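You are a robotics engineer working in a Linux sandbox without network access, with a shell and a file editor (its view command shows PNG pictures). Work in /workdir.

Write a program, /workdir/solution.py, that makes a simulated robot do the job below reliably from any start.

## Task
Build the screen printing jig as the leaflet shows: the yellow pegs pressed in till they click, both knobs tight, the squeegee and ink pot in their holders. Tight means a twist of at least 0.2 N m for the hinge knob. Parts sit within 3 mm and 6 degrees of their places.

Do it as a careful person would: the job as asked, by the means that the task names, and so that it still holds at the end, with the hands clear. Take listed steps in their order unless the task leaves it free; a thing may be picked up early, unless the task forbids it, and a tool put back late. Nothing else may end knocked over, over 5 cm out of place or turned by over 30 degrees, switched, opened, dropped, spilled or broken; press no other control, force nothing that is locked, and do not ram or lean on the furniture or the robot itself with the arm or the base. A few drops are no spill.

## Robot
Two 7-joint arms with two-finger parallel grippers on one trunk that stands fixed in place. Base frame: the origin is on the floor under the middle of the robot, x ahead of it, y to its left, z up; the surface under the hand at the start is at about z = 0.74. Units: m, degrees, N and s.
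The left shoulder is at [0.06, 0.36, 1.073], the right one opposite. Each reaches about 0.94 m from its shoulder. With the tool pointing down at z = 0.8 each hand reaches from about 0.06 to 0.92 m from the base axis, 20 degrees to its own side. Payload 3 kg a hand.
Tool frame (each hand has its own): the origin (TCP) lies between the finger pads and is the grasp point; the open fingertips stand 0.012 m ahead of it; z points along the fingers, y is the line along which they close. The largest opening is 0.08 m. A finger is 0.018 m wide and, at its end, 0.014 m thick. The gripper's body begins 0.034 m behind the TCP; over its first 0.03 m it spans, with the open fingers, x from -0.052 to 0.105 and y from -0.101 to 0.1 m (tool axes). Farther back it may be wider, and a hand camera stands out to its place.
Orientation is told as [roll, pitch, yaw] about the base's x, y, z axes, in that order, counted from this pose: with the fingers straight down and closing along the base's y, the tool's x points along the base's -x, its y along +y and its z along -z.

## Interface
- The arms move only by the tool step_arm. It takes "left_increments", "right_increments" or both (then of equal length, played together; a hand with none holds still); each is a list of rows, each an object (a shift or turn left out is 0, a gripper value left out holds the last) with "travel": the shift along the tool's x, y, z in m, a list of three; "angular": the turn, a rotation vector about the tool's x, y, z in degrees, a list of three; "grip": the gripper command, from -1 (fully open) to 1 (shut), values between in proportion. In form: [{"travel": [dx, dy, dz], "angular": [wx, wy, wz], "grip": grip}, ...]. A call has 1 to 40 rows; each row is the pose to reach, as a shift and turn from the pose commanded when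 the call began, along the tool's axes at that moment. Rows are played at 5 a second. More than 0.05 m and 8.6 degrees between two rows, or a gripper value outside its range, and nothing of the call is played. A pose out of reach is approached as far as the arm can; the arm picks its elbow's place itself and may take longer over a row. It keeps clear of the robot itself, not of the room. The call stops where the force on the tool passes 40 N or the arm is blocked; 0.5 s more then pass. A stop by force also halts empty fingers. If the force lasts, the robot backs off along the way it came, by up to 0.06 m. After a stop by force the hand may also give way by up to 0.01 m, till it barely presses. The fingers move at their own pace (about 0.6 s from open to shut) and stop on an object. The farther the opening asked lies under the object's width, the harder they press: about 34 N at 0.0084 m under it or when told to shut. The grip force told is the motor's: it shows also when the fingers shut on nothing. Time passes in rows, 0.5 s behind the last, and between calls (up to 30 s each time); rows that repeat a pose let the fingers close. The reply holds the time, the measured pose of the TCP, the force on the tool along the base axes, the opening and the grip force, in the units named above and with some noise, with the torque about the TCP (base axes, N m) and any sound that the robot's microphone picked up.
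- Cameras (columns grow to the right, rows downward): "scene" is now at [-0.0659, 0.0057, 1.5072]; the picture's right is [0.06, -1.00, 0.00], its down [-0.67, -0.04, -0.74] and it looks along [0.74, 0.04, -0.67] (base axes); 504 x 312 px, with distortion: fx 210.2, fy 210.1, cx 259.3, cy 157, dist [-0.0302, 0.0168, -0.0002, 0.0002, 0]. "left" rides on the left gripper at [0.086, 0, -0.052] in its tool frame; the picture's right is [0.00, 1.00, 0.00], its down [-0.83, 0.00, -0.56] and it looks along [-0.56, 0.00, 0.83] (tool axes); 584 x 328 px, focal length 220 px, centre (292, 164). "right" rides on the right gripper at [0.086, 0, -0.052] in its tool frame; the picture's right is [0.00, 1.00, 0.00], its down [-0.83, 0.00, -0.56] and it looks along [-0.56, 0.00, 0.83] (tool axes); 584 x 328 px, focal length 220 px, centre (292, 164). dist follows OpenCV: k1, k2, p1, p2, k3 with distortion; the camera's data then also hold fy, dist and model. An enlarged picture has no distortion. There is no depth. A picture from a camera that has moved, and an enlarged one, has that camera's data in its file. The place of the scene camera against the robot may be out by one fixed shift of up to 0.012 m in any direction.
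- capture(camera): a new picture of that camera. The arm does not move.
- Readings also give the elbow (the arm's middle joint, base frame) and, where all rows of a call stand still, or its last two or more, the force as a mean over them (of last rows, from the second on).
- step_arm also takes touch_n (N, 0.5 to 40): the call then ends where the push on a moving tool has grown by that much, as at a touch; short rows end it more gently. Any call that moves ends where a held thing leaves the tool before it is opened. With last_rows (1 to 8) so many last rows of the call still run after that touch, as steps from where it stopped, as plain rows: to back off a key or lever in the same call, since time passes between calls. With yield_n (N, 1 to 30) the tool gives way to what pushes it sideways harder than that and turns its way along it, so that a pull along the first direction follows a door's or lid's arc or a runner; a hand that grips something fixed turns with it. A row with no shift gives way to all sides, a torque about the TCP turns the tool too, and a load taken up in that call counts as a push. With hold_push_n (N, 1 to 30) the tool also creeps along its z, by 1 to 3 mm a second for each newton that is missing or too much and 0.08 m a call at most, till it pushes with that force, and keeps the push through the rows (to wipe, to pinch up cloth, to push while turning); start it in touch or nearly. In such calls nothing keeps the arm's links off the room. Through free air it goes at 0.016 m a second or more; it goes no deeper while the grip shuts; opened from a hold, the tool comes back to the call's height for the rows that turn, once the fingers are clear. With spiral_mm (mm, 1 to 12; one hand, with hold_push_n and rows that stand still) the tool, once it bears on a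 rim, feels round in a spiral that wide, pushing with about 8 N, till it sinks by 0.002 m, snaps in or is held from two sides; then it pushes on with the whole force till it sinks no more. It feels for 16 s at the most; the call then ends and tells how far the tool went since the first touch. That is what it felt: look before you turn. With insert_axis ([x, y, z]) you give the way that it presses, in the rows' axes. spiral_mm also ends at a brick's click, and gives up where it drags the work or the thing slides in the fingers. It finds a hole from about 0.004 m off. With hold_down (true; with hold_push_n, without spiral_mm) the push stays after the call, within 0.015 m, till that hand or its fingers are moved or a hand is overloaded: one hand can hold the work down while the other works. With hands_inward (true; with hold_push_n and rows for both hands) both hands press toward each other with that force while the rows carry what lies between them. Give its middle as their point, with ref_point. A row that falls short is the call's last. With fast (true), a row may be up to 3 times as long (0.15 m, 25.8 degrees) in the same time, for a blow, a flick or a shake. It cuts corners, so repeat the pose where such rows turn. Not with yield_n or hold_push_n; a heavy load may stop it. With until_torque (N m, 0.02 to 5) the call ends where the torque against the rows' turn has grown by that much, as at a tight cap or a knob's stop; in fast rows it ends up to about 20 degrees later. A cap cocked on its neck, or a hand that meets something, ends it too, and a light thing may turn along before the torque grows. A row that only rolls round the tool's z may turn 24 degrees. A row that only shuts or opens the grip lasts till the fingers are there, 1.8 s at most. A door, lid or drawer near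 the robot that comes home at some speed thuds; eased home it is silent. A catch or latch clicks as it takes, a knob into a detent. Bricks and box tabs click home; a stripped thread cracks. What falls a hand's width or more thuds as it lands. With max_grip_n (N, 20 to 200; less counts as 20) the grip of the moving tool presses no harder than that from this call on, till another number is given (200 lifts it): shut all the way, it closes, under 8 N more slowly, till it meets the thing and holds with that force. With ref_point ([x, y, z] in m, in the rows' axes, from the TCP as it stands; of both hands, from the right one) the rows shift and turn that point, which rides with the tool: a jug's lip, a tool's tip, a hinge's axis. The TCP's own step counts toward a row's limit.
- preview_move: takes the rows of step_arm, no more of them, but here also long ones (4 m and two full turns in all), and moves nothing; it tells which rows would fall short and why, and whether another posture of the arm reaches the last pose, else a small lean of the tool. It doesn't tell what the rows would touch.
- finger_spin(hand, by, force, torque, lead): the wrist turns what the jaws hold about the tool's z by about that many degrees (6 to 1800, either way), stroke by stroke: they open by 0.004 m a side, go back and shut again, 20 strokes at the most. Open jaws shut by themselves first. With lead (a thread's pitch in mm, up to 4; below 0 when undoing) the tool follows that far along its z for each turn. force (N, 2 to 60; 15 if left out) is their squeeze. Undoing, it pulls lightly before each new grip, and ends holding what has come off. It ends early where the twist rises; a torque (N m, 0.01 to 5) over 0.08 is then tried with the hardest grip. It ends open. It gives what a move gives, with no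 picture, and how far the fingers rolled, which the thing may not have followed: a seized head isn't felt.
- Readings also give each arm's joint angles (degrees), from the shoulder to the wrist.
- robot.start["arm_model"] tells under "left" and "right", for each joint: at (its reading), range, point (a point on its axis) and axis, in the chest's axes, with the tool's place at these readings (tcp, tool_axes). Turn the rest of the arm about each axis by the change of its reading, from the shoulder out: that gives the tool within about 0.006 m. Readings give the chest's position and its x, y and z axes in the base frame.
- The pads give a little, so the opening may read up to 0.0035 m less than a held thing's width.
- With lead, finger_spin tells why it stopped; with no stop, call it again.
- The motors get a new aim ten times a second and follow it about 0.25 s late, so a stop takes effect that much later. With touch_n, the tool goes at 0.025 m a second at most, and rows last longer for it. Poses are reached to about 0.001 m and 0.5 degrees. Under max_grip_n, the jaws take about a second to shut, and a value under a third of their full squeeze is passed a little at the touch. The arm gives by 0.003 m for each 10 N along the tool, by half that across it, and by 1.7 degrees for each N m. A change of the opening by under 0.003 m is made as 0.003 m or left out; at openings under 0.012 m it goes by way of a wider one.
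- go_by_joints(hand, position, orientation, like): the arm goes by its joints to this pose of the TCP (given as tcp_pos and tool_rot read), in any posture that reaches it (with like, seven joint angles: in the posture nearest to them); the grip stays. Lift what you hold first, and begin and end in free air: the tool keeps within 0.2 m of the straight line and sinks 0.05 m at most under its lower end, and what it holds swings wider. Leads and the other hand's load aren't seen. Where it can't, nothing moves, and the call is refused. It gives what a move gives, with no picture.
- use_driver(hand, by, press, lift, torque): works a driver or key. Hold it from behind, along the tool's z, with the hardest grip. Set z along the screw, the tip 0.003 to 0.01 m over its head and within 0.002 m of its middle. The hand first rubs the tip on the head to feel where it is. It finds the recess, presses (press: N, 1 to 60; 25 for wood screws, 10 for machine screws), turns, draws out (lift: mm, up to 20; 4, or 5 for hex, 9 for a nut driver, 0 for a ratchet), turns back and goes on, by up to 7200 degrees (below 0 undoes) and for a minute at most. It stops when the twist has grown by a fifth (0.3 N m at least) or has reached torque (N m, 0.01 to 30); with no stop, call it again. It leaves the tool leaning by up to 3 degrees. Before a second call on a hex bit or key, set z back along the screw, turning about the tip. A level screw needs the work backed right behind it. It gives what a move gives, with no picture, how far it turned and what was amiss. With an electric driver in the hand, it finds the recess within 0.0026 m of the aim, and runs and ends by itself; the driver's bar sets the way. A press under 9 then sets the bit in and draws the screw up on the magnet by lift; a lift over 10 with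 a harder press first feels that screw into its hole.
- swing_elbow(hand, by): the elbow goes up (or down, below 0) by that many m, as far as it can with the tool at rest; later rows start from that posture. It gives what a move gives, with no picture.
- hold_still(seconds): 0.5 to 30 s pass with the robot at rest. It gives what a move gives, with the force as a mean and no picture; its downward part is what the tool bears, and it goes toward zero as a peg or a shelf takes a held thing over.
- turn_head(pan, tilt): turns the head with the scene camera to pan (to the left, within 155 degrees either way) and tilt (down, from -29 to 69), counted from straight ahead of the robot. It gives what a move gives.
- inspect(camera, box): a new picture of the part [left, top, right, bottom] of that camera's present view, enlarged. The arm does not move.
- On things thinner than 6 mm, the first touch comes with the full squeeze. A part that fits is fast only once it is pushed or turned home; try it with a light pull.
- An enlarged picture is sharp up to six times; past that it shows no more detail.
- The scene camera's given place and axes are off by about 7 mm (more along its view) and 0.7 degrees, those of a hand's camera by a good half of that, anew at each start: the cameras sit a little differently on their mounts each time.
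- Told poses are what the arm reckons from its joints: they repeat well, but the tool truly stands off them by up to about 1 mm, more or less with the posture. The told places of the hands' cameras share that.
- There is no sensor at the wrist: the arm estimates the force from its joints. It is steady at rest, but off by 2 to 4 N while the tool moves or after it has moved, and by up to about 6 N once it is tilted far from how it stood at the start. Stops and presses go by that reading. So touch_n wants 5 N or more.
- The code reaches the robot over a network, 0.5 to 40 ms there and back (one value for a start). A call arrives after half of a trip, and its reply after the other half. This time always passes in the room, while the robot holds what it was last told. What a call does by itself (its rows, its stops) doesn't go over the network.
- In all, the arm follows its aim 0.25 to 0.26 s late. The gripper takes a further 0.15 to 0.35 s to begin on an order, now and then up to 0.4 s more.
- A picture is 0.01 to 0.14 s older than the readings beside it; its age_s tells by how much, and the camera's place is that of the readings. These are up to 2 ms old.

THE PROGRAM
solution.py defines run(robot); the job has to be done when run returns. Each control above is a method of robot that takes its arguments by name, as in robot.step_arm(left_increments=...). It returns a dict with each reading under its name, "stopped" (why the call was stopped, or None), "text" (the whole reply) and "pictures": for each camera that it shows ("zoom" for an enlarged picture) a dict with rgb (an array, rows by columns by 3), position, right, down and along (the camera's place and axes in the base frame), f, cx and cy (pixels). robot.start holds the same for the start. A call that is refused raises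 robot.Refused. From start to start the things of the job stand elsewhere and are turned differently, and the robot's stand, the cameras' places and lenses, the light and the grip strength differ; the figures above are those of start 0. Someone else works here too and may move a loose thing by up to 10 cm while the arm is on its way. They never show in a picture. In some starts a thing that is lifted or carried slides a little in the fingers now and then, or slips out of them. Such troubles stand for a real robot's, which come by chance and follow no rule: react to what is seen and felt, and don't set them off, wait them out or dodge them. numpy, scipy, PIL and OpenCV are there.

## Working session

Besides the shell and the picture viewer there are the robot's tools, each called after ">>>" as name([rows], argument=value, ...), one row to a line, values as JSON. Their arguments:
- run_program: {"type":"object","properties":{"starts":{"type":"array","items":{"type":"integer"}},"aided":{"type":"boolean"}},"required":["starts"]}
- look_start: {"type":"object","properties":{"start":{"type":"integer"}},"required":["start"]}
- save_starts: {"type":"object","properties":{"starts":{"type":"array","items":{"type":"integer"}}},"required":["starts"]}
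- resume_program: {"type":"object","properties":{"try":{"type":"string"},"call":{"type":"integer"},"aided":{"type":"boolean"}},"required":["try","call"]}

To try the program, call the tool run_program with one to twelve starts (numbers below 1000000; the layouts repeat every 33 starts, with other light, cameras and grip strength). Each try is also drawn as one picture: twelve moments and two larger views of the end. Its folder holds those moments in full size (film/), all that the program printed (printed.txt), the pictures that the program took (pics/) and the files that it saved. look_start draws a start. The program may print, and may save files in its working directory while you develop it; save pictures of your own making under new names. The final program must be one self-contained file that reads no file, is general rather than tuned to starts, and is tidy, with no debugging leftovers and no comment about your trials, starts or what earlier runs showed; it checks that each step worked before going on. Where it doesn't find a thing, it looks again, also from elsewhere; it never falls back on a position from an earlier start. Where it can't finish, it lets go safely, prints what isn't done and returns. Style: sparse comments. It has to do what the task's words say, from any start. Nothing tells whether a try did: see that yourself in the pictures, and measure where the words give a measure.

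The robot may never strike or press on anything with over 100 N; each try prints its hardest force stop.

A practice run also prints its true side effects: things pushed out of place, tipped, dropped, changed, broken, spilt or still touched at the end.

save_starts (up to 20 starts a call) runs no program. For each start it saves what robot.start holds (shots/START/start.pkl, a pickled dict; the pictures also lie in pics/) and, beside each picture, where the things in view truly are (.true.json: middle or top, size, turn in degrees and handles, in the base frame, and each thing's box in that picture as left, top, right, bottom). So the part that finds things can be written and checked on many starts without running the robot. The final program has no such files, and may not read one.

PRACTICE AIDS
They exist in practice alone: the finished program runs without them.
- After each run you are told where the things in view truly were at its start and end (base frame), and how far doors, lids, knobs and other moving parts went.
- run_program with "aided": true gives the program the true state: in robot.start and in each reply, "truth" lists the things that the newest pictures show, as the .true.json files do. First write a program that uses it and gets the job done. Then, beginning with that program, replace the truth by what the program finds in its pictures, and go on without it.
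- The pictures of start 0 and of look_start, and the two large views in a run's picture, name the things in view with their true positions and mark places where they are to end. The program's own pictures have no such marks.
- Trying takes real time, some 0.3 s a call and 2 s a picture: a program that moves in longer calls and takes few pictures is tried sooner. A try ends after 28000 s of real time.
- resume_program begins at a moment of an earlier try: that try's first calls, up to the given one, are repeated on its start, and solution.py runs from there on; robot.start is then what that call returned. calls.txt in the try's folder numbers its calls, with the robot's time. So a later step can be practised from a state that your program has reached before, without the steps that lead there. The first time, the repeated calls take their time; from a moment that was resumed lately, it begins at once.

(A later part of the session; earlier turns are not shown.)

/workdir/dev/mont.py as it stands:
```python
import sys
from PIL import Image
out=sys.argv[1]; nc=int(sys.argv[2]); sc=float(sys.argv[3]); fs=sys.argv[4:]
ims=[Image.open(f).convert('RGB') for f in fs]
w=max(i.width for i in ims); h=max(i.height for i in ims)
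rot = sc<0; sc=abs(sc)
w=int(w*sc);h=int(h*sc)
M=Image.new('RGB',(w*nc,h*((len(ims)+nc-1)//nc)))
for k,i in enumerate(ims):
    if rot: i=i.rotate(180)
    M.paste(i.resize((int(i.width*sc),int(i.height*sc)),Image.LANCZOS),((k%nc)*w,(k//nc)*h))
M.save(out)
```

```bash
cd /workdir; cat src/50_bench.py
```

```text
# ---------------------------------------------------------------- knowing the bench

class Bench:
    """The arms, and what they have seen on the table."""

    def __init__(self, robot):
        self.link = Link(robot)
        self.arms = [Arm(self.link, "right"), Arm(self.link, "left")]
        self.table, self.base = 0.74, None
        self.trays, self.furniture, self.loose, self.mishaps = {}, [], [], []
        self.mounted = {}  # seat: the part's kind and its pose on the base
        self.last_seen = {}  # kind: where a part that is missing was last
        self.clicked, self.pressed, self.tight = False, set(), set()

    def other(self, arm):
        return self.arms[arm is self.arms[0]]

    def nearer(self, point):
        return min(self.arms, key=lambda arm: norm(point - arm.shoulder))

    def jig(self, without=None):
        parts = [Thing(kind, self.base.pose @ pose) for seat, (kind, pose) in self.mounted.items() if seat is not without]
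        return [self.base] * bool(self.base) + parts

    def things(self, *without):
        return [thing for thing in self.jig() + list(self.trays.values()) + self.loose if thing not in without]

    def relief(self, *without):
        return Relief(self.things(*without) + self.furniture, self.table, self.mishaps)

    def park(self, arm):
        if norm(arm.aim.p - arm.rest) > 0.02:
            self.travel(arm, Pose(arm.rest, DOWN), alone=False)
        if arm.winding > 20:
            arm.unwind()

    def route(self, arm, target, opening):
        """Poses that take a hand over everything to a target, or to the nearest free pose above it."""
        relief = self.relief()
        points = np.vstack([BODY_POINTS, finger_points(round(max(arm.width, opening or 0), 3), 0),
                            arm.load.pose @ arm.load.kind.skin if arm.load else np.zeros((0, 3))])
        low = min(arm.aim.p[2], target.p[2])
        level = stack(arm.path([pose.raised(low - pose.p[2]) for pose in (arm.aim, target)], 0.01))
        cruise = low + max(0.022 - relief.clearance(level, points, 12).min(), 0)
        target = target.raised(max(0.008 - relief.clearance(stack([target]), points, 6)[0], 0))
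        corners = [arm.within_reach(pose.raised(cruise - pose.p[2])) for pose in (arm.aim, target) if pose.p[2] < cruise - 0.002]
        return arm.path([arm.aim, *[corner for corner in corners for _ in range(2)], target, target], 0.035)

    def travel(self, arm, target, opening=None, alone=True):
        if alone:
            self.park(self.other(arm))
        if arm.follow(self.route(arm, target, opening), opening):
            return
        if arm.fell_short:
            arm.rise(max(self.table + 0.25 - arm.aim.p[2], 0.01), 0.03)
            if arm.aim.p[2] > self.table + 0.15:
                arm.unwind()
                if arm.follow(self.route(arm, target, opening), opening):
                    return
        raise Setback(f"the {arm.side} arm was stopped on its way")

    def view_from(self, arm, point, radius, distance, side_on, slant, tiles=1):
        self.travel(arm, arm.vantage(point, distance, side_on, slant), WIDE_OPEN)
        return arm.look(point + circle(radius), tiles)

    def spot_base(self):
        """Roughly where the head camera sees the base."""
        for pan, tilt in ((None, None), (0, 45), (20, 45), (-20, 45), (0, 60)):
            if pan is not None:
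                self.link.call("turn_head", pan=pan, tilt=tilt)
            picture = self.link.call("capture", camera="scene")["pictures"]["scene"]
            hue, saturation, value = cv2.split(cv2.cvtColor(picture["rgb"] / np.float32(255), cv2.COLOR_RGB2HSV))
            v, u = np.nonzero((np.abs(hue - COLOURS[TEAL][0]) < 24) & (saturation > 0.43) & (value > 0.2))
            eye = camera_pose(picture)
            rays = np.c_[u - picture["cx"], v - picture["cy"], np.full(len(u), picture["f"])] @ eye.R.T
            points = eye.p + rays * (self.table + BASE_HEIGHT - eye.p[2]) / np.minimum(rays[:, 2:], -1)
            points = points[(np.abs(points[:, :2] - (0.7, 0)) < (0.3, 0.5)).all(1)]
            if len(points) > 300:
                return np.median(points, axis=0)
        raise Setback("the base is not to be seen")

    def find_base(self, swing):
        """Finds the base with both hand cameras, and calibrates them on it."""
        for arm in self.arms:
            self.park(arm)
        middle, views, felt = self.spot_base(), [], []
        for arm in self.arms:
            own = [self.view_from(arm, middle, 0.19, 0.27, side_on + swing, slant)
                   for side_on, slant in ((-70, 28), (0, 48), (70, 18), (165, 2))]
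            arm.balance, views = balance(own), views + own
        tries = (find([view], BASE, 1, self.table + 0.003, lambda p: norm(p - middle) < 0.08, []) for view in views[2:])
        self.base = next((found[0] for found in tries if found), None)
        if not self.base:
            raise Setback("the base is not recognised")
        self.base.pose = calibrate(views, self.base.pose, 20)
        for arm in self.arms[::-1]:
            felt += self.feel_base(arm)
        if felt:
            self.base.pose = calibrate(views, self.base.pose.raised(np.mean(felt) - self.base.pose.p[2]), 0.1)
        self.table = self.base.pose.p[2] - BASE_HEIGHT

    def feel_base(self, arm):
        """The height of the base's top by touch, if that is near what was seen."""
        spot = self.base.pose @ np.array([-0.02, 0, FINGER_LENGTH])
        tools = stack([Pose(spot, R) for R in turn(Z, np.arange(0, 360, 15)) @ DOWN])
        cost = arm.effort(tools) + self.relief().crowding(tools.raised(0.003), 0, (0,))
        if np.isinf(cost.min()):
            return []
        tool = tools[cost.argmin()]
        self.travel(arm, tool.raised(0.03), 0)
        touched = arm.feel(tool.raised(0.005), 4 * MM) and not arm.feel(tool.raised(-0.006), 0.6 * MM)
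        height = arm.pose.p[2] - FINGER_LENGTH
        arm.rise(0.04)
        return [height] if touched and abs(height - self.base.pose.p[2]) < 0.004 else []

    def survey(self, arm, swing):
        """Looks over a hand's tray and what lies on and around it."""
        side = arm.side
        level = self.base.pose.p[2] - BASE_HEIGHT + TRAY_HEIGHT
        guess = self.trays[side].pose if side in self.trays else flat(*self.base.pose.p[:2] + (0.01, 0.295 * arm.sign), level)
        aim = guess.p + (0.03, 0.02 * arm.sign, 0)
        views = [self.view_from(arm, aim, 0.24, 0.4, side_on + swing, slant, 2) for side_on, slant in ((170, 10), (55, 20), (-60, 22))]
        tray = locate(views, TRAYS[side], guess, spread_of((15, 15, 0.5), 0.1, 4), self.jig())
        if tray.score < 0.3:
            found = find(views, TRAYS[side], 1, self.table, lambda p: norm(p - guess.p) < 0.15, [])
            if not found:
                raise Setback(f"the {side} tray is not recognised")
            tray = found[0]
        self.trays[side] = Thing(tray.kind, flat(*tray.pose.p[:2], level, heading(tray.pose.R[:, 0])))
        if side == "left" and not self.furniture:
            rim = locate(views, BIN_RIM, flat(*guess.p[:2] + (0, 0.175), self.table + 0.06), spread_of((0.1, 10, 0.5), 0.01, 1))
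            behind = flat(tray.pose.p[0] + 0.16, self.base.pose.p[1], self.table)
            self.furniture = [Thing(BIN, rim.pose), Thing(BEHIND_TRAYS, behind)]
        return views, aim

    def stock_up(self, arm, swing):
        views, aim = self.survey(arm, swing)
        self.review(views, aim, 0.3)
        known = [thing.kind for thing in self.loose if self.side_of(thing) == arm.side]
        for kind in dict.fromkeys(STOCK[arm.side]):
            self.gather(views, kind, aim, 0.31, STOCK[arm.side].count(kind) - known.count(kind))

    def side_of(self, thing):
        return "left" if thing.middle[1] > self.base.pose.p[1] else "right"

    def missing(self, kind):
        here = [thing.kind for thing in self.things()] + [arm.load.kind for arm in self.arms if arm.load]
        return len(STEPS[kind]) - here.count(kind)

    def gather(self, views, kind, centre, radius, most=3, levels=None):
        """Adds the parts of a kind that are missing, where the views show them near a point."""
        def allowed(points):
            return (norm((points - centre)[:, :2]) < radius) & (points[:, 0] < back)

        back, found = max(tray.corners[:, 0].max() for tray in self.trays.values()) + 0.02, []
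        for level in levels or [self.table + TRAY_HEIGHT]:
            count = min(self.missing(kind), most - len(found))
            if count > 0:
                new = find(views, kind, count, level, allowed, self.things())
                self.loose, found = self.loose + new, found + new
        if found and not self.missing(kind):
            self.last_seen.pop(kind, None)

    def review(self, views, centre, radius):
        """Checks the loose parts near a point against new views, and looks for those that have gone."""
        gone = []
        for thing in [thing for thing in self.loose if norm(thing.middle - centre) < radius]:
            others = self.things(thing)
            if sum(s.share for s in sightings(views, thing.kind, thing.pose, others)) > 0.8:
                seen = refine(views, thing.kind, thing.pose, spread_of(1.5, 2, 3), others)
                if seen.score < 0.35:
                    self.loose.remove(thing)
                    self.last_seen[thing.kind] = thing.middle
                    gone.append(thing.kind)
        for kind in gone:
            self.gather(views, kind, centre, radius + 0.1, 1)

    def levels(self, point):
        """The heights that a part near a point may rest at."""
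        levels = [self.table + TRAY_HEIGHT]
        if np.abs(self.base.pose.inv() @ point)[:2].max() < 0.16:
            levels += [self.base.pose.p[2] + 0.01 * k for k in range(1 + 2 * bool(self.mounted))][::2]
        return levels

    def examine(self, thing):
        """Looks closely from two sides, or from four if in doubt. Returns the part as it now lies, if it is still about."""
        def wrist_turn(side_on):
            return abs(arm.twist(arm.vantage(middle, 0.2, side_on, 25)) - arm.twist(arm.aim))

        arm, middle, kind, views = self.nearer(thing.middle), thing.middle, thing.kind, []
        if arm.winding > 50:
            self.park(arm)
        for side_ons, slant in (((-50, 50), 40 if kind is SQUEEGEE else 25), ((0, 110), 38)):
            for side_on in sorted(side_ons, key=wrist_turn):
                views.append(self.view_from(arm, middle, kind.radius + 0.045, 0.17 + kind.radius * 0.7, side_on, slant))
            found = find(views, kind, 1, thing.corners[:, 2].min(), lambda p: norm((p - middle)[:, :2]) < 0.05,
                         self.things(thing), [thing.pose])
            if found and found[0].score > 0.57 and not thing.tries:
                break
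        self.loose.remove(thing)
        self.loose += found
        self.review(views, middle, kind.radius + 0.07)
        if not found or found[0] not in self.loose:
            return None
        found[0].tries = thing.tries
        return self.at_rest(views, found[0])

    def at_rest(self, views, thing):
        """Makes a fit more exact where the part seems to lie flat on something known."""
        kind, up = thing.kind, thing.pose.R[2]
        if kind.period == 0 and abs(up[2]) < 0.5:
            face = unit(up * (1, 1, 0))
        else:
            face = np.sign(up) * (np.abs(up) == np.abs(up).max())
        pose = thing.pose.turned(align(thing.pose.R @ face, Z), thing.middle)
        points = pose @ kind.skin
        gap = points[:, 2].min() - self.relief(thing).height(points[points[:, 2] < points[:, 2].min() + MM]).max()
        pose, doubt = (pose.raised(-gap), 0.3) if abs(gap) < 2.5 * MM else (pose, 3)
        level = refine(views, kind, pose, spread_of((3, 3, doubt), 0.3, 5), self.things(thing))
        if angle(up, face) < 15 and level.evidence > 0.93 * thing.evidence:
            thing.pose = level.pose
        return thing

    def search(self, kind, near=None):
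        """Looks for a missing part: around a point first, then over the trays, the base and the rest of the table."""
        def sweep(point, swing):
            arm = self.nearer(point)
            point = np.r_[point[:2], self.table]
            views = [self.view_from(arm, point, 0.2, 0.33, side_on + swing, slant, 2) for side_on, slant in ((150, 10), (40, 24))]
            self.review(views, point, 0.2)
            self.gather(views, kind, point, 0.24, 1, self.levels(point))

        middle = np.mean([tray.pose.p for tray in self.trays.values()], axis=0)
        spots = middle + grid((-0.06, 0.16), (-0.5, -0.25, 0, 0.3), 0)
        spots = [near] * (near is not None) + sorted(spots, key=lambda spot: norm(spot - (middle if near is None else near)))
        wanted = self.missing(kind) - 1
        for swing in (0, -90):
            for spot in spots:
                if self.missing(kind) > wanted:
                    sweep(spot, swing)
        if self.missing(kind) > wanted:
            raise Setback(f"a {kind.name} is nowhere to be seen")

    def follow_base(self, views, others=()):
        """Brings the base's pose up to date."""
        def hiding(pose):
            return [Thing(kind, pose @ own) for kind, own in self.mounted.values()] + self.loose + list(others)

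        def fit(pose):
            return refine(views, BASE, pose, spread_of((3, 3, 0.1), 0.02, 2), hiding(pose))

        before = self.base.pose
        if sum(s.share for s in sightings(views, BASE, before, hiding(before))) < 0.2:
            return
        seen = fit(before)
        for shift, spin, doubt in ((8, 4, 0.6), (40, 12, 0.45)):
            if seen.score < doubt:
                moved = fit(locate(views, BASE, before, spread_of((shift, shift, 0.1), 0.02, spin), hiding(before)).pose)
                seen = moved if moved.score > seen.score + 0.05 else seen
        if seen.score < 0.4:
            raise Setback("the base is not where it was")
        self.base.pose = flat(*seen.pose.p[:2], before.p[2], heading(seen.pose.R[:, 0]))

    def look_at_base(self, arm):
        views = [self.view_from(arm, self.base.pose.p, 0.19, 0.28, 60, 18)]
        try:
            self.follow_base(views)
        except Setback:
            self.park(arm)
            middle = self.spot_base()
            views = [self.view_from(arm, middle, 0.22, 0.33, side_on, 15) for side_on in (150, 40)]
            for found in find(views, BASE, 1, self.table + 0.003, lambda p: norm(p - middle) < 0.1, []):
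                self.base.pose = flat(*found.pose.p[:2], self.base.pose.p[2], heading(found.pose.R[:, 0]))
            self.follow_base(views)

    def look_in_hand(self, arm, views, others=()):
        """Brings the held part's pose in the fingers up to date."""
        kind, tool, expected = arm.load.kind, arm.pose, arm.held.pose
        if sum(s.share for s in sightings(views, kind, expected, others)) < 0.3:
            return

        def spread(shift, slide, swing):
            modes = spread_of((shift, 0.4, shift), 0.7, 0.7, tool.R)
            modes[4] = swing * np.r_[np.radians(np.cross(tool.R[:, 1], expected @ kind.middle - tool.p)), tool.R[:, 1]]
            return np.linalg.cholesky(modes.T @ modes + np.diag([0, 0, slide * MM, 0, 0, 0]) ** 2).T

        seen = refine(views, kind, expected, spread(0.4, 1.5, 1.5), others)
        for doubt, slip in ((0.85, spread(3, 6, 10)), (0.5, spread(6, 10, 30))):
            if seen.score < doubt:
                slipped = locate(views, kind, expected, slip, others)
                if slipped.evidence > 1.15 * seen.evidence + 1 and slipped.score > 0.5:
                    seen = slipped
        if seen.score < 0.3:
            raise Setback(f"the {kind.name} is not seen in the fingers")
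        arm.load.pose = tool.inv() @ seen.pose
```

```bash
cd /workdir; sed -n 205,228p runs/019_start48/ev.txt | cut -c1-200; echo; sed -n 278,300p runs/018_start17/ev.txt | cut -c1-200; ls runs/019_start48/ov | grep -a fail; ls runs/018_start17/ov | grep -a fail
```

```text
541 t940  = follow_base base[667.7 51.4 773.2] y-0.4 t0.0 s0.76 
541 t940 = sits True knob[765.3 135.8 806.2] y134.4 t0.7 s0.87 
541 t940 SNAP work_on knob mem316
541 t940 > tighten  seat[97 85 42]
544 t943  = follow_base base[667.4 51.3 773.2] y-0.4 t0.0 s0.76 
552 t1134   = follow_base base[667.6 51.0 773.2] y-0.3 t0.0 s0.77 
552 t1134  = sits True knob[765.1 135.7 799.9] y-0.3 t0.2 s0.84 
552 t1134 SNAP work_on knob mem316
557 t1146 = examine knob[627.2 -135.0 757.9] y-9.1 t0.1 s0.79 
557 t1146 > pick  knob[627.2 -135.0 757.9] y-9.1 t0.1 s0.79 R seat c0.1 w28 tilt7 at[-0 0 16] z[0.1 0.0 -1.0]
562 t1156  = grip w26.6 knob[626.9 -135.1 757.8] y58.6 t0.4 s0.76 
567 t1162  = look_in_hand knob[764.5 -34.7 831.4] y67.2 t1.4 s0.59 in [1.9 0.0 16.2][0.1 -171.2 0.8] 
567 t1162  ! follow_base the base is not where it was base[667.8 50.5 773.3] y3.0 t0.0 s0.17
567 t1162 > recover  
568 t1163  > set_down  R
570 t1166   = look_in_hand knob[656.2 -125.1 788.4] y60.2 t1.2 s0.51 in [2.2 0.0 15.8][0.1 -170.3 1.2] 
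580 t1186  = follow_base base[667.9 51.6 773.2] y-0.3 t0.0 s0.89 
580 t1186 SNAP work_on knob mem316
585 t1198 = examine knob[657.3 -124.1 756.3] y56.9 t1.1 s0.82 
585 t1198 > pick  knob[657.3 -124.1 756.3] y56.9 t1.1 s0.82 R seat c0.1 w28 tilt6 at[-0 0 18] z[0.1 0.0 -1.0]
590 t1208  = grip w26.0 knob[657.0 -123.3 756.3] y79.4 t0.7 s0.73 
595 t1214  = look_in_hand knob[764.4 -33.4 831.8] y67.5 t1.3 s0.54 in [2.2 -0.0 16.6][0.0 -171.4 0.6] 
595 t1214  = follow_base base[668.6 51.2 773.2] y-0.3 t0.0 s0.42 
595 t1214 = line_up [764.9 -34.5 813.9] yaw67 tilt9 

719 t1655  = follow_base base[680.3 -151.3 773.4] y0.1 t0.0 s0.64 
723 t1662 = sits False squeegee[785.7 -150.6 790.0] y-87.8 t4.9 s0.52 
723 t1662 > recover  
725 t1664  = follow_base base[680.2 -151.4 773.4] y0.0 t0.0 s0.73 
725 t1664 SNAP work_on squeegee mem315
729 t1669 = examine squeegee[785.3 -151.6 794.3] y-89.9 t16.9 s0.83 
729 t1669 > pick  squeegee[785.3 -151.6 794.3] y-89.9 t16.9 s0.83 R seat c0.2 w18 tilt9 at[-0 0 41] z[0.1 0.0 -1.0]
734 t1682  = grip w18.1 squeegee[785.0 -151.1 794.4] y90.1 t17.2 s0.99 
739 t1686  = look_in_hand squeegee[785.4 -150.9 823.4] y90.0 t0.4 s0.92 in [4.8 0.1 41.1][0.2 -172.6 0.1] 
739 t1686  = follow_base base[680.3 -151.8 773.4] y0.1 t0.0 s0.63 
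739 t1686 = line_up [785.3 -152.2 798.8] yaw90 tilt7 
741 t1695 = insert True off[-0.1 0.3 -0.5] 
745 t1698  ! follow_base the base is not where it was base[680.1 -152.8 773.4] y0.6 t0.0 s0.00
745 t1698 > recover  
749 t1703  = follow_base base[680.3 -151.2 773.4] y0.1 t0.0 s0.72 
749 t1703 SNAP work_on squeegee mem315
753 t1708 = examine squeegee[785.5 -151.8 783.7] y90.4 t0.3 s0.97 
755 t1708  = follow_base base[680.4 -151.5 773.4] y0.2 t0.0 s0.83 
755 t1708 = sits True squeegee[785.6 -151.7 784.4] y90.6 t1.0 s0.95 
755 t1708 SNAP put_base_back  mem315
755 t1708 > put_base_back  
755 t1708  > push  R [542.0 -155.3 757.9] yaw2 tilt0 [62 2 0] 0.080 35
762 t1726  = follow_base base[727.1 -147.9 773.4] y1.3 t0.0 s0.70 
0171_fail_hand_over.jpg
0567_fail_follow_base.jpg
0531_fail_tighten.jpg
0745_fail_follow_base.jpg
```

```bash
cd /workdir; python3 dev/mont.py /tmp/m.png 2 0.6 runs/019_start48/ov/0567_fail_follow_base.jpg runs/018_start17/ov/0745_fail_follow_base.jpg; for d in runs/019_start* runs/018_start*; do grep -a 'follow_base base' $d/ev.txt | sed -E 's/.* s([0-9.]+).*/\1/' | sort -n | head -6 | tr '\n' ' '; echo $d; done
```

```text
0.00 0.00 0.00 0.00 0.46 0.55 runs/019_start33
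0.00 0.00 0.00 0.59 0.61 0.62 runs/019_start38
0.00 0.00 0.00 0.00 0.57 0.60 runs/019_start42
0.00 0.00 0.00 0.45 0.50 0.58 runs/019_start47
0.00 0.00 0.00 0.00 0.42 0.44 runs/019_start48
0.00 0.00 0.00 0.53 0.56 0.61 runs/019_start49
0.00 0.45 0.51 0.52 0.53 0.53 runs/019_start50
0.00 0.00 0.51 0.54 0.60 0.65 runs/018_start14
0.00 0.00 0.00 0.00 0.50 0.51 runs/018_start15
0.00 0.00 0.00 0.48 0.48 0.50 runs/018_start16
0.00 0.50 0.50 0.52 0.54 0.56 runs/018_start17
0.00 0.00 0.00 0.00 0.54 0.57 runs/018_start18
0.00 0.00 0.00 0.00 0.00 0.72 runs/018_start19
0.00 0.00 0.00 0.00 0.00 0.33 runs/018_start41
```

View /tmp/m.png

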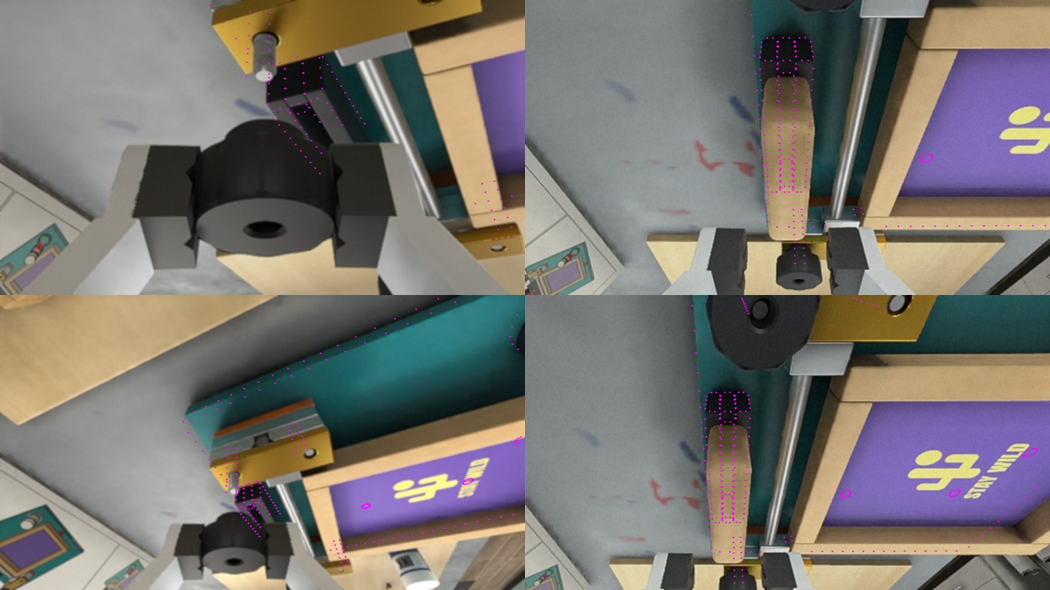

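```bash
cd /workdir; cat dev/rp.py; cat src/20_vision.py
```

```text
"""Offline access to a finished run: job snapshots and the views it took."""
import sys,time,pickle,glob,json,re,os
from PIL import Image
for f in sorted(glob.glob('src/*.py')): exec(compile(open(f).read(),f,'exec'))
np.set_printoptions(precision=2,suppress=True,linewidth=200); cv2.setNumThreads(1)
_ALL={k:v for k,v in globals().items() if isinstance(v,Kind)}; _ALL.update({'T'+k:v for k,v in TRAYS.items()})
_ALL.update({f'S{k.name}{i}':s for k,ss in STEPS.items() for i,s in enumerate(ss)})
def _rich(o,link):
    if o[0]=='@': return link if o[1]=='LINK' else _ALL[o[1]]
    if o[0]=='#':
        x=object.__new__(globals()[o[1]]); x.__dict__.update({k:_rich(v,link) for k,v in o[2].items()}); x.__dict__.setdefault('tries',0); return x
    if o[0]=='D': return {_rich(k,link):_rich(v,link) for k,v in o[1]}
    if o[0]=='L': return {'list':list,'tuple':tuple,'set':set}[o[1]](_rich(v,link) for v in o[2])
    return o[1]
class R0:
    start={}
def job(run,n):
    ns=sorted(int(x[:-4]) for x in os.listdir(f'runs/{run}/st')); n=max(x for x in ns if x<=n)
    j=object.__new__(Job); link=Link(R0); d,state=pickle.load(open(f'runs/{run}/st/{n}.pkl','rb')); link.state=state
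    j.__dict__.update(_rich(d,link)); return j
def _index(run):
    pics=sorted(glob.glob(f'runs/{run}/pics/*_zoom.json'),key=lambda f:int(os.path.basename(f).split('_')[0])); out={}; st={}; k=0
    for l in open(f'runs/{run}/log.txt'):
        m=re.match(r'  \[(\d+)\] inspect (\w+)',l)
        if m: out[int(m[1])]=(pics[k],m[2],st.get(m[2][0])); k+=1; continue
        m=re.match(r'  \[(\d+)\] t\S+ ([lr]) .*?\[([^\]]*)\] \[([^\]]*)\] F .*? w([\d.]+) g',l)
        if m: st[m[2]]=(np.array(m[3].split(),float)/1000,np.array(m[4].split(),float),float(m[5])/1000)
    return out
def view(run,j,*calls):
    idx=_index(run); tiles=[]
    for c in calls:
        f,side,(p,rot,w)=idx[c]; d=json.load(open(f)); d['rgb']=np.array(Image.open(f[:-4]+'png').convert('RGB')); tiles.append(d)
    j.link.state.update({side+'_tcp_pos':p,side+'_tool_rot':rot,side+'_grip_width':w})
    return View([tiles] if len(tiles)==1 else [tiles[:2],tiles[2:]],j.arms[side=='left'])
def draw(v,things,s=1.0,others=()):
    im=cv2.resize(v.rgb,None,fx=s,fy=s,interpolation=cv2.INTER_CUBIC)
    for t in things:
        S=Sighting(v,t.kind,t.pose,others)
        for q in v.project(t.pose@S.points): cv2.circle(im,(int((q[0]+.5)*s*16-8),int((q[1]+.5)*s*16-8)),14,(255,0,255),-1,cv2.LINE_AA,4)
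        for q in v.project(t.pose@S.spots): cv2.circle(im,(int((q[0]+.5)*s*16-8),int((q[1]+.5)*s*16-8)),24,(255,255,0),-1,cv2.LINE_AA,4)
    return im
def sheet(ims,nc,out='/tmp/m.jpg'):
    h=max(i.shape[0] for i in ims); w=max(i.shape[1] for i in ims)
    M=np.zeros((h*-(-len(ims)//nc),w*nc,3),np.uint8)
    for k,i in enumerate(ims): M[k//nc*h:k//nc*h+i.shape[0],k%nc*w:k%nc*w+i.shape[1]]=i
    Image.fromarray(M).save(out)
def D(x): return f'{x.kind.name}{x.middle*1000} y{heading(x.pose.R[:,0]):.1f} t{angle(x.pose.R[:,2],Z):.1f} s{x.score:.2f} ev{x.evidence:.1f}'


# ---------------------------------------------------------------- pictures

def camera_pose(picture):
    axes = np.c_[picture["right"], picture["down"], picture["along"]]
    return Pose(picture["position"], Rotation.from_matrix(axes).as_matrix())


def stitch(tiles):
    """One picture, with its focal length and centre, from a grid of parts that were each exposed on their own."""
    first = tiles[0][0]
    f, centre = first["f"], np.array([first["cx"], first["cy"]])
    h, w = first["rgb"].shape[:2]
    whole = np.zeros((h * len(tiles), w * len(tiles), 3), np.float32)
    for j, row in enumerate(tiles):
        for i, tile in enumerate(row):
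            k = tile["f"] / f
            shift = [tile["cx"], tile["cy"]] + k * ([i * w, j * h] - centre)
            part = cv2.warpAffine(np.float32(tile["rgb"]), np.c_[k * np.eye(2), shift], (w, h),
                                  flags=cv2.WARP_INVERSE_MAP | cv2.INTER_LINEAR, borderMode=cv2.BORDER_REPLICATE)
            rows, columns = slice(j * h, j * h + h), slice(i * w, i * w + w)
            seams = [(whole[rows, i * w - 1], part[:, 0])] * (i > 0) + [(whole[j * h - 1, columns], part[0])] * (j > 0)
            gain = np.median(np.vstack([(a + 1) / (b + 1) for a, b in seams]), axis=0) if seams else 1
            whole[rows, columns] = part * gain
    return whole, f, centre


def sample(image, pixels):
    """Values of an image at pixels (rows by columns by 2), 0 outside it."""
    pixels = np.clip(pixels, -9, 9999).astype(np.float32)
    return cv2.remap(image, pixels[..., 0], pixels[..., 1], cv2.INTER_LINEAR)


class View:
    """A picture of a hand camera."""

    def __init__(self, tiles, arm):
        rgb, self.f, self.centre = stitch(tiles)
        self.rgb = np.uint8(np.clip(rgb * (125 / np.median(rgb[::4, ::4].mean(2))) ** 0.5, 0, 255))
        self.size = np.array(rgb.shape[1::-1])
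        self.arm, self.told = arm, camera_pose(tiles[0][0])
        self.fingers = Thing(fingers(round(arm.width, 4)), arm.pose)
        self.lab = cv2.GaussianBlur(cv2.cvtColor(self.rgb / np.float32(255), cv2.COLOR_RGB2Lab), (0, 0), 0.8)
        self.cache = {}

    @property
    def pose(self):
        return self.told @ self.arm.lens_error

    def project(self, points):
        seen = (points - self.pose.p) @ self.pose.R
        return self.centre + self.f * seen[..., :2] / np.maximum(seen[..., 2:], 0.005)

    def ground(self, pixels, z):
        """The points at height z that the pixels show."""
        rays = np.c_[(pixels - self.centre) / self.f, np.ones(len(pixels))] @ self.pose.R.T
        return self.pose.p + rays * (z - self.pose.p[2]) / np.minimum(rays[:, 2:], -0.01)

    def scale(self, point):
        """Pixels to the metre at a point."""
        return self.f / max((point - self.pose.p) @ self.pose.R[:, 2], 0.03)

    def shows(self, points, others=()):
        pixels = self.project(points)
        seen = ((pixels > 3) & (pixels < self.size - 4)).all(1)
        for other in (self.fingers, *others):
            back = other.pose.inv()
            seen[seen] = ~other.kind.shape.hides(back @ points[seen], back @ self.pose.p, 0.8 * MM * (other is self.fingers))
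        return seen

    def directions(self, blur):
        """Edge direction (as a doubled angle) and strength, spread over about `blur` pixels, and the map's stride."""
        level = int(np.clip(round(np.log2(max(blur, 1))), 0, 5))
        if level not in self.cache:
            stride = 2 ** max(level - 1, 0)
            if level == 0:
                gx, gy = (cv2.Sobel(self.lab, -1, *order, scale=1 / 8) for order in ((1, 0), (0, 1)))
                xx, yy, xy = (gx * gx).sum(2), (gy * gy).sum(2), (gx * gy).sum(2)
                field = np.dstack([xx - yy, 2 * xy]) / (xx + yy + 3)[..., None]
            else:
                field = cv2.GaussianBlur(self.directions(1)[0], (0, 0), 0.8 * 2 ** level)[::stride, ::stride]
                field = field * np.float32(max(1, 0.45 * 2 ** level))
                field /= np.maximum(norm(field), 1)[..., None]
            self.cache[level] = np.ascontiguousarray(field), stride
        return self.cache[level]

    def colour(self, colour):
        """How well each pixel fits a colour, 0 to 255."""
        if ("colour", colour) not in self.cache:
            if "hsv" not in self.cache:
                rgb = cv2.GaussianBlur(self.rgb, (0, 0), 1) * np.float32(self.arm.balance / 255)
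                self.cache["hsv"] = np.float16(cv2.cvtColor(rgb, cv2.COLOR_RGB2HSV))
            hue, saturation, value = np.float32(self.cache["hsv"]).transpose(2, 0, 1)
            middle, spread, saturations, values = COLOURS[colour]
            fit = ramp(np.abs(wrap(hue - middle)), 1.5 * spread, spread)
            for level, (low, high) in ((saturation, saturations), (value, values)):
                fit *= ramp(level, low - 0.08, low) * ramp(level, high + 0.08, high)
            self.cache["colour", colour] = np.uint8(255 * fit)
        return self.cache["colour", colour]


COLOURS = {  # hue, its spread, range of saturation, range of value
    YELLOW: (50, 6, (0.6, 1), (0.35, 2)),
    RED: (0, 8, (0.6, 1), (0.25, 2)),
    ORANGE: (23, 6, (0.58, 1), (0.4, 2)),
    BRASS: (40, 4, (0.62, 1), (0.18, 2)),
    STEEL: (0, 180, (0, 0.14), (0.3, 2)),
    BLACK: (0, 180, (0, 0.3), (0, 0.3)),
    DARK: (0, 180, (0, 1), (0, 0.33)),
    WHITE: (0, 180, (0, 0.14), (0.72, 2)),
    BLUE: (222, 16, (0.45, 1), (0.15, 2)),
    GREEN: (130, 22, (0.4, 1), (0.12, 2)),
    PURPLE: (268, 16, (0.35, 1), (0.2, 2)),
    TEAL: (184, 12, (0.5, 1), (0.2, 2)),
    WOOD: (33, 6, (0.28, 0.58), (0.3, 2)),
}


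class Sighting:
    """The edge points and coloured spots of a thing that one view shows."""

    def __init__(self, view, kind, pose, others=(), most=None, whole=False):
        self.view = view
        eye = pose.inv() @ view.pose.p
        points, tangents, weights = kind.shape.outline(eye, most)
        spots, colours = kind.shape.patches(eye, pose.R[2])
        seen = np.ones(len(points) + len(spots), bool) if whole else view.shows(pose @ np.vstack([points, spots]), others)
        edge, spot = seen[:len(points)], seen[len(points):]
        self.points, self.tangents, self.weights = points[edge], tangents[edge], weights[edge]
        self.spots, self.colours = spots[spot], colours[spot]
        self.share = self.weights.sum() / max(weights.sum(), 1e-9)

    def trace(self, pose):
        """The edge points' pixels and their unit normals."""
        pixels = self.view.project(pose @ self.points)
        along = unit(self.view.project(pose @ (self.points + 1e-4 * self.tangents)) - pixels)
        return pixels, along[..., ::-1] * (-1, 1)

    def edge_score(self, pixels, normals, blur):
        field, stride = self.view.directions(blur)
        found = sample(field, pixels / stride)
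        x, y = normals[..., 0], normals[..., 1]
        return (found[..., 0] * (x * x - y * y) + found[..., 1] * 2 * x * y) @ self.weights / self.weights.sum()

    def colour_score(self, pixels):
        shares = [sample(self.view.colour(colour), pixels[:, self.colours == colour]).mean(1) / 255
                  for colour in set(self.colours)]
        return np.mean(shares, axis=0) if shares else np.full(len(pixels), 0.5)

    def match(self, pose, reach):
        """The picture's edges within reach (pixels) of the outline: pixels, normals and weights."""
        pixels, normals = self.trace(pose)
        steps = np.arange(-np.ceil(reach) - 2, np.ceil(reach) + 3)
        line = pixels[:, None] + steps[:, None] * normals[:, None]
        along = normals[:, None, ::-1] * (-1.5, 1.5)
        profile = sum(sample(self.view.lab, np.clip(line + k * along, 0, self.view.size - 1)) for k in (-1, 0, 1)) / 3
        slope = norm(profile[:, 2:] - profile[:, :-2])
        before, here, after, steps = slope[:, :-2], slope[:, 1:-1], slope[:, 2:], steps[2:-2]
        merit = np.sqrt(here) * (here >= np.maximum(before, after)) * np.exp(-(steps / reach) ** 2)
        best = np.arange(len(merit)), merit.argmax(1)
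        bend = np.minimum(before[best] - 2 * here[best] + after[best], -1e-6)
        offset = steps[best[1]] + np.clip((before[best] - after[best]) / (2 * bend), -0.5, 0.5)
        return pixels + offset[:, None] * normals, normals, self.weights * ramp(here[best], 1.5, 6) * (merit[best] > 0)


def sightings(views, kind, pose, others, most=None):
    middle = pose @ kind.middle
    near = [other for other in others if norm(other.middle - middle) < other.kind.radius + kind.radius + 0.03]
    seen = [Sighting(view, kind, pose, near, most) for view in views]
    return [s for s in seen if len(s.points) >= 8 and s.share > 0.15]


def jiggle(views, kind, pose, spread, tolerance, others=(), rounds=5):
    """Random search for the pose that suits the views best. The spread is a 6 by 6 matrix (m, degrees)."""
    random = np.random.default_rng(0)
    seen = sightings(views, kind, pose, others, 150)
    if not seen:
        return pose
    middle, mean, root = pose @ kind.middle, np.zeros(6), spread
    inverse = np.linalg.pinv(spread)
    for _ in range(rounds):
        steps = np.vstack([mean, mean + random.standard_normal((200, 6)) @ root])
        poses = pose.turned(from_rotvec(steps[:, 3:]), middle).moved(steps[:, :3])
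        score = -0.002 * ((steps @ inverse) ** 2).sum(1)
        for s in seen:
            edges = s.edge_score(*s.trace(poses), tolerance * s.view.scale(middle))
            score += (edges + 0.5 * s.colour_score(s.view.project(poses @ s.spots))) * s.share / len(seen)
        order = np.argsort(-score)
        elite = steps[order[:16]]
        root = np.linalg.cholesky(np.cov(elite.T) + 0.15 * root.T @ root + 1e-14 * np.eye(6)).T
        mean = elite[:8].mean(0)
    return poses[order[0]]


def spread_of(shift, tilt, spin, axes=np.eye(3)):
    """A spread of shifts (mm) and turns (degrees) along the given axes."""
    spread = np.zeros((6, 6))
    spread[:3, :3] = (axes * np.multiply(shift, MM)).T
    spread[3:, 3:] = (axes * [*np.broadcast_to(tilt, 2), spin]).T
    return spread


def adjust(kind, pose, matches, expected, spread, softness, arms=()):
    """Least squares fit of the pose, and of the given arms' camera errors, to matched edges."""
    middle = pose @ kind.middle
    count = 6 + 6 * len(arms) + 3 * len(matches)
    prior, offset = np.zeros((count, count)), np.zeros(count)
    prior[:6, :6] = np.linalg.inv(spread.T @ spread)
    offset[:6] = np.r_[middle - expected @ kind.middle, rotvec(pose.R @ expected.R.T)]
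    for i, arm in enumerate(arms):
        own = slice(6 + 6 * i, 12 + 6 * i)
        prior[own, own] = np.diag(np.repeat([4 * MM, 0.5], 3) ** -2.0)
        offset[own] = np.r_[arm.lens_error.p, rotvec(arm.lens_error.R)]
    blocks = []
    for i, (sighting, (pixels, normals, weights)) in enumerate(matches):
        view, points = sighting.view, pose @ sighting.points
        seen = view.pose.inv() @ points
        slope = np.c_[normals, -(normals * seen[:, :2]).sum(1) / seen[:, 2]] * view.f / seen[:, 2:]
        world = slope @ view.pose.R.T
        J = np.zeros((len(points), count))
        J[:, :6] = np.c_[world, np.radians(np.cross(points - middle, world))]
        if view.arm in arms:
            J[:, 6 + 6 * arms.index(view.arm):][:, :6] = -np.c_[slope, np.radians(np.cross(seen, slope))]
        # Each view may be out a little, most of all in its distance.
        own = slice(count - 3 * i - 3, count - 3 * i)
        ray = middle - view.pose.p
        J[:, own] = world
        prior[own, own] = np.linalg.inv((0.5 * MM) ** 2 * np.eye(3) + np.outer(ray, ray) * (0.2 * MM / kind.radius) ** 2)
        soft = max(softness * view.scale(middle), 0.6)
        blocks.append((J, ((view.project(points) - pixels) * normals).sum(1), weights / soft ** 2, np.full(len(J), soft)))
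    J, error, weights, soft = (np.concatenate(column) for column in zip(*blocks))
    step = np.zeros(count)
    for k in range(8):
        w = weights / (1 + ((error + J @ step) / soft / (1 + 3 * (k == 0))) ** 2)
        step = -np.linalg.solve(J.T @ (J * w[:, None]) + prior, J.T @ (w * error) + prior @ offset)
    for i, arm in enumerate(arms):
        arm.lens_error = arm.lens_error @ Pose(step[6 + 6 * i:9 + 6 * i], from_rotvec(step[9 + 6 * i:12 + 6 * i]))
    return pose.turned(from_rotvec(step[3:6]), middle).moved(step[:3])


def refine(views, kind, pose, spread, others=(), expected=None, reaches=(2.5, 1.5, 1.0)):
    """The thing whose outline lies on the views' edges, starting from a pose."""
    expected = pose if expected is None else expected
    for reach in np.multiply(reaches, MM):
        matches = [(s, s.match(pose, max(reach * s.view.scale(pose @ kind.middle), 1.5)))
                   for s in sightings(views, kind, pose, others)]
        if matches:
            pose = adjust(kind, pose, matches, expected, spread, 0.3 * reach)
    return rate(views, kind, pose, others)


def spill(view, kind, pose):
    """How much of a vivid kind's colour shows right around its outline."""
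    vivid = kind.colours & {YELLOW, RED, ORANGE, GREEN}
    if not vivid:
        return 0.0
    scale = view.scale(pose @ kind.middle) * MM
    corner = view.project(pose @ kind.corners).min(0) - 6 * scale
    cells = np.ones((int(2 * kind.radius / MM + 14) * 2,) * 2, np.uint8)
    for hull in kind.shape.hulls():
        cv2.fillConvexPoly(cells, cv2.convexHull(np.int32(2 * (view.project(pose @ hull) - corner) / scale)), 0)
    away = cv2.distanceTransform(cells, cv2.DIST_L2, 3) / 2
    ring = np.argwhere((away > 2) & (away < 4))[:, ::-1] * scale / 2 + corner
    return sample(view.colour(min(vivid)), ring[None]).mean() / 255 if len(ring) else 0.0


def hollowness(seen, pose):
    """How much of a wooden top looks dark in most of several sightings, as the slot of an empty stand does."""
    shares = []
    for s in seen:
        spots = pose @ s.spots[s.colours == WOOD]
        if len(spots):
            top = spots[spots[:, 2] > spots[:, 2].max() - 4 * MM]
            shares.append(sample(s.view.colour(DARK), s.view.project(top)[None]).mean() / 255)
    return np.quantile(shares, 0.5, method="lower") if len(shares) > 1 else 0.0


def rate(views, kind, pose, others=()):
    """A thing at the pose, with how well (score, 0 to 1) and by how many edges (evidence) the views bear it out."""
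    scores, shares, evidence = [], [], 0.0
    seen = sightings(views, kind, pose, others)
    hollow = hollowness(seen, pose) if kind is SQUEEGEE else 0.0
    for s in seen:
        slack = max(0.6 * MM * s.view.scale(pose @ kind.middle), 1.0)
        pixels, normals, weights = s.match(pose, 2.5 * slack)
        error = ((pixels - s.trace(pose)[0]) * normals).sum(1) / slack
        shifts = grid(*[np.linspace(-1.2, 1.2, 5)] * 2, 0)[:, :2]
        near = (weights / (1 + (error - shifts @ normals.T) ** 4)).sum(1).max() / s.weights.sum()
        colours = s.colour_score(s.view.project(pose @ s.spots)[None])[0]
        scores.append(near * (0.4 + 0.6 * colours) * (1 - min(3 * spill(s.view, kind, pose) + 4 * hollow, 0.5)))
        shares.append(s.share)
        evidence += (scores[-1] - 0.35) * s.weights.sum()
    return Thing(kind, pose, np.dot(scores, shares) / max(sum(shares), 0.3), evidence)


def guesses(view, kind, level, allowed):
    """Likely poses of a kind that lies at about the given height, the best first."""
    stride = max(int(kind.tolerance * view.scale(view.ground(view.size[None] / 2, level)[0])), 1)
    gate = np.max([view.colour(colour)[::stride, ::stride] for colour in kind.colours], axis=0)
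    pixels = np.argwhere(cv2.blur(gate, (5, 5)) > 90)[:, ::-1] * stride
    if kind.radius < 0.05:
        field = view.directions(1)[0]
        busy = cv2.blur(norm(field[::2, ::2]), (6 * stride, 6 * stride))
        pixels = pixels[busy[pixels[:, 1] // 2, pixels[:, 0] // 2] > 0.05]
    spots = view.ground(pixels, level)
    pixels, spots = pixels[allowed(spots)], spots[allowed(spots)]
    cells = np.floor(spots[:, :2] / max(0.08, 2 * kind.radius)) @ (1000, 1)
    found = []
    for cell in np.unique(cells):
        here = pixels[cells == cell][:8000]
        for lie in kind.lies if len(here) > 5 else ():
            period = kind.period if abs(lie[2, 2]) > 0.5 else 360 if kind.period == 0 or kind is SQUEEGEE else 180
            yaws = np.arange(0, max(period, 1), 15 if kind.radius < 0.03 else 7.5 if kind.radius < 0.1 else 5)
            height = level - ((kind.corners - kind.middle) @ lie[2]).min()
            centre = view.ground(here.mean(0)[None], height)[0]
            shifts = (here - here.mean(0))[:, None]
            scores, turns = np.zeros((len(yaws), len(here))), turn(Z, yaws) @ lie
            for score, R in zip(scores, turns):
                pose = Pose(centre - R @ kind.middle, R)
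                s = Sighting(view, kind, pose, most=120, whole=True)
                if len(s.points):
                    outline, normals = s.trace(pose)
                    colours = s.colour_score(view.project(pose @ s.spots) + shifts)
                    score[:] = s.edge_score(outline + shifts, normals, stride) * (0.3 + 0.7 * colours)
            for _ in range(5):
                j, i = np.unravel_index(scores.argmax(), scores.shape)
                if scores[j, i] > 0.1:
                    middle = view.ground(here[i:i + 1], height)[0]
                    found.append((scores[j, i], Pose(middle - turns[j] @ kind.middle, turns[j])))
                scores[np.ix_(np.abs(wrap(yaws - yaws[j], max(period, 1))) < 50, norm(here - here[i]) < 8 * stride)] = 0
    return [pose for _, pose in sorted(found, key=lambda f: -f[0])]


def settle(views, first, kind, pose, others):
    """Turns a guess from the first view into a fitted thing."""
    tolerance = kind.tolerance
    ray = unit(pose @ kind.middle - first.pose.p)
    spread = spread_of(tolerance / MM, 8 if kind.radius < 0.08 else 2, 5)
    spread[2, :3] = 7 * MM * ray
    pose = jiggle(views, kind, pose, spread, 1.5 * tolerance, others)
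    pose = jiggle(views, kind, pose, spread * 0.4, 0.6 * tolerance, others)
    return refine(views, kind, pose, spread_of(5, 10, 10), others)


def locate(views, kind, pose, spread, others=()):
    """The thing that the views show within a spread of a pose."""
    tolerance = max(np.abs(spread[:3]).max() / 2, 1.5 * MM)
    rough = jiggle(views, kind, pose, spread, tolerance, others)
    rough = jiggle(views, kind, rough, spread * 0.3, tolerance * 0.3, others)
    return refine(views, kind, rough, spread, others)


def find(views, kind, count, level, allowed, others, hints=()):
    """Up to count things of a kind that the views show, apart from the others."""
    def apart(pose, things):
        return all(thing.kind.shape.holds(thing.pose.inv() @ (pose @ kind.core), -MM).mean() < 0.25 for thing in things)

    def best():
        chosen = []
        for thing in sorted(tried, key=lambda t: -t.evidence):
            low = thing.corners[:, 2].min() - level
            if len(chosen) < count and thing.score > 0.48 and -0.02 < low < 0.03 and apart(thing.pose, others + chosen):
                chosen.append(thing)
        return chosen

    def sure():
        return [thing for thing in best() if thing.score > 0.7]

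    tried = [refine(views, kind, hint, spread_of(5, 10, 10), others) for hint in hints]
    parts = [thing for thing in others if thing.kind in PARTS]
    for view in views:
        budget = 5 + 2 * count
        for guess in guesses(view, kind, level, allowed) if len(sure()) < count else ():
            if budget and (len(sure()) < count or budget > 3) and apart(guess, parts + sure()):
                budget -= 1
                tried.append(settle(views, view, kind, guess, others))
    for thing in best():
        for roll in kind.twins:
            twin = thing.pose.turned(turn(thing.pose.R[:, 0], roll), thing.middle)
            tried.append(refine(views, kind, twin, spread_of(5, 10, 10), others))
    return best()


def balance(views):
    """Gains that make the views' greys grey."""
    pixels = np.float32(np.vstack([view.rgb[::4, ::4].reshape(-1, 3) for view in views]))
    top = pixels.max(1)
    greys = pixels[(pixels.min(1) > 0.7 * top) & (top > 60) & (top < 220)]
    return 1 / np.median(greys / greys.mean(1, keepdims=True), axis=0)


def calibrate(views, pose, doubt):
    """Finds the base, whose height is known within the doubt (mm), and how each hand camera sits on its mount."""
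    arms = list({view.arm.side: view.arm for view in views}.values())
    matches = []
    for view in views:
        own = jiggle([view], BASE, pose, spread_of(5, 0.5, 1.5), 4 * MM)
        own = jiggle([view], BASE, own, spread_of(2, 0.5, 0.5), 1.5 * MM)
        own = refine([view], BASE, own, spread_of(5, 1, 2))
        if own.score > 0.4:
            matches += [(s, s.match(own.pose, 2)) for s in sightings([view], BASE, own.pose, ())]
    if any(sum(s.view.arm is arm for s, _ in matches) < 3 for arm in arms):
        raise Setback("the base is not seen well enough")
    level = flat(*pose.p, heading(pose.R[:, 0]))
    for softness in (5, 2, 0.5, 0.3):
        pose = adjust(BASE, pose, matches, level, spread_of((20, 20, doubt), 0.05, 5), softness * MM, arms)
    return pose
```

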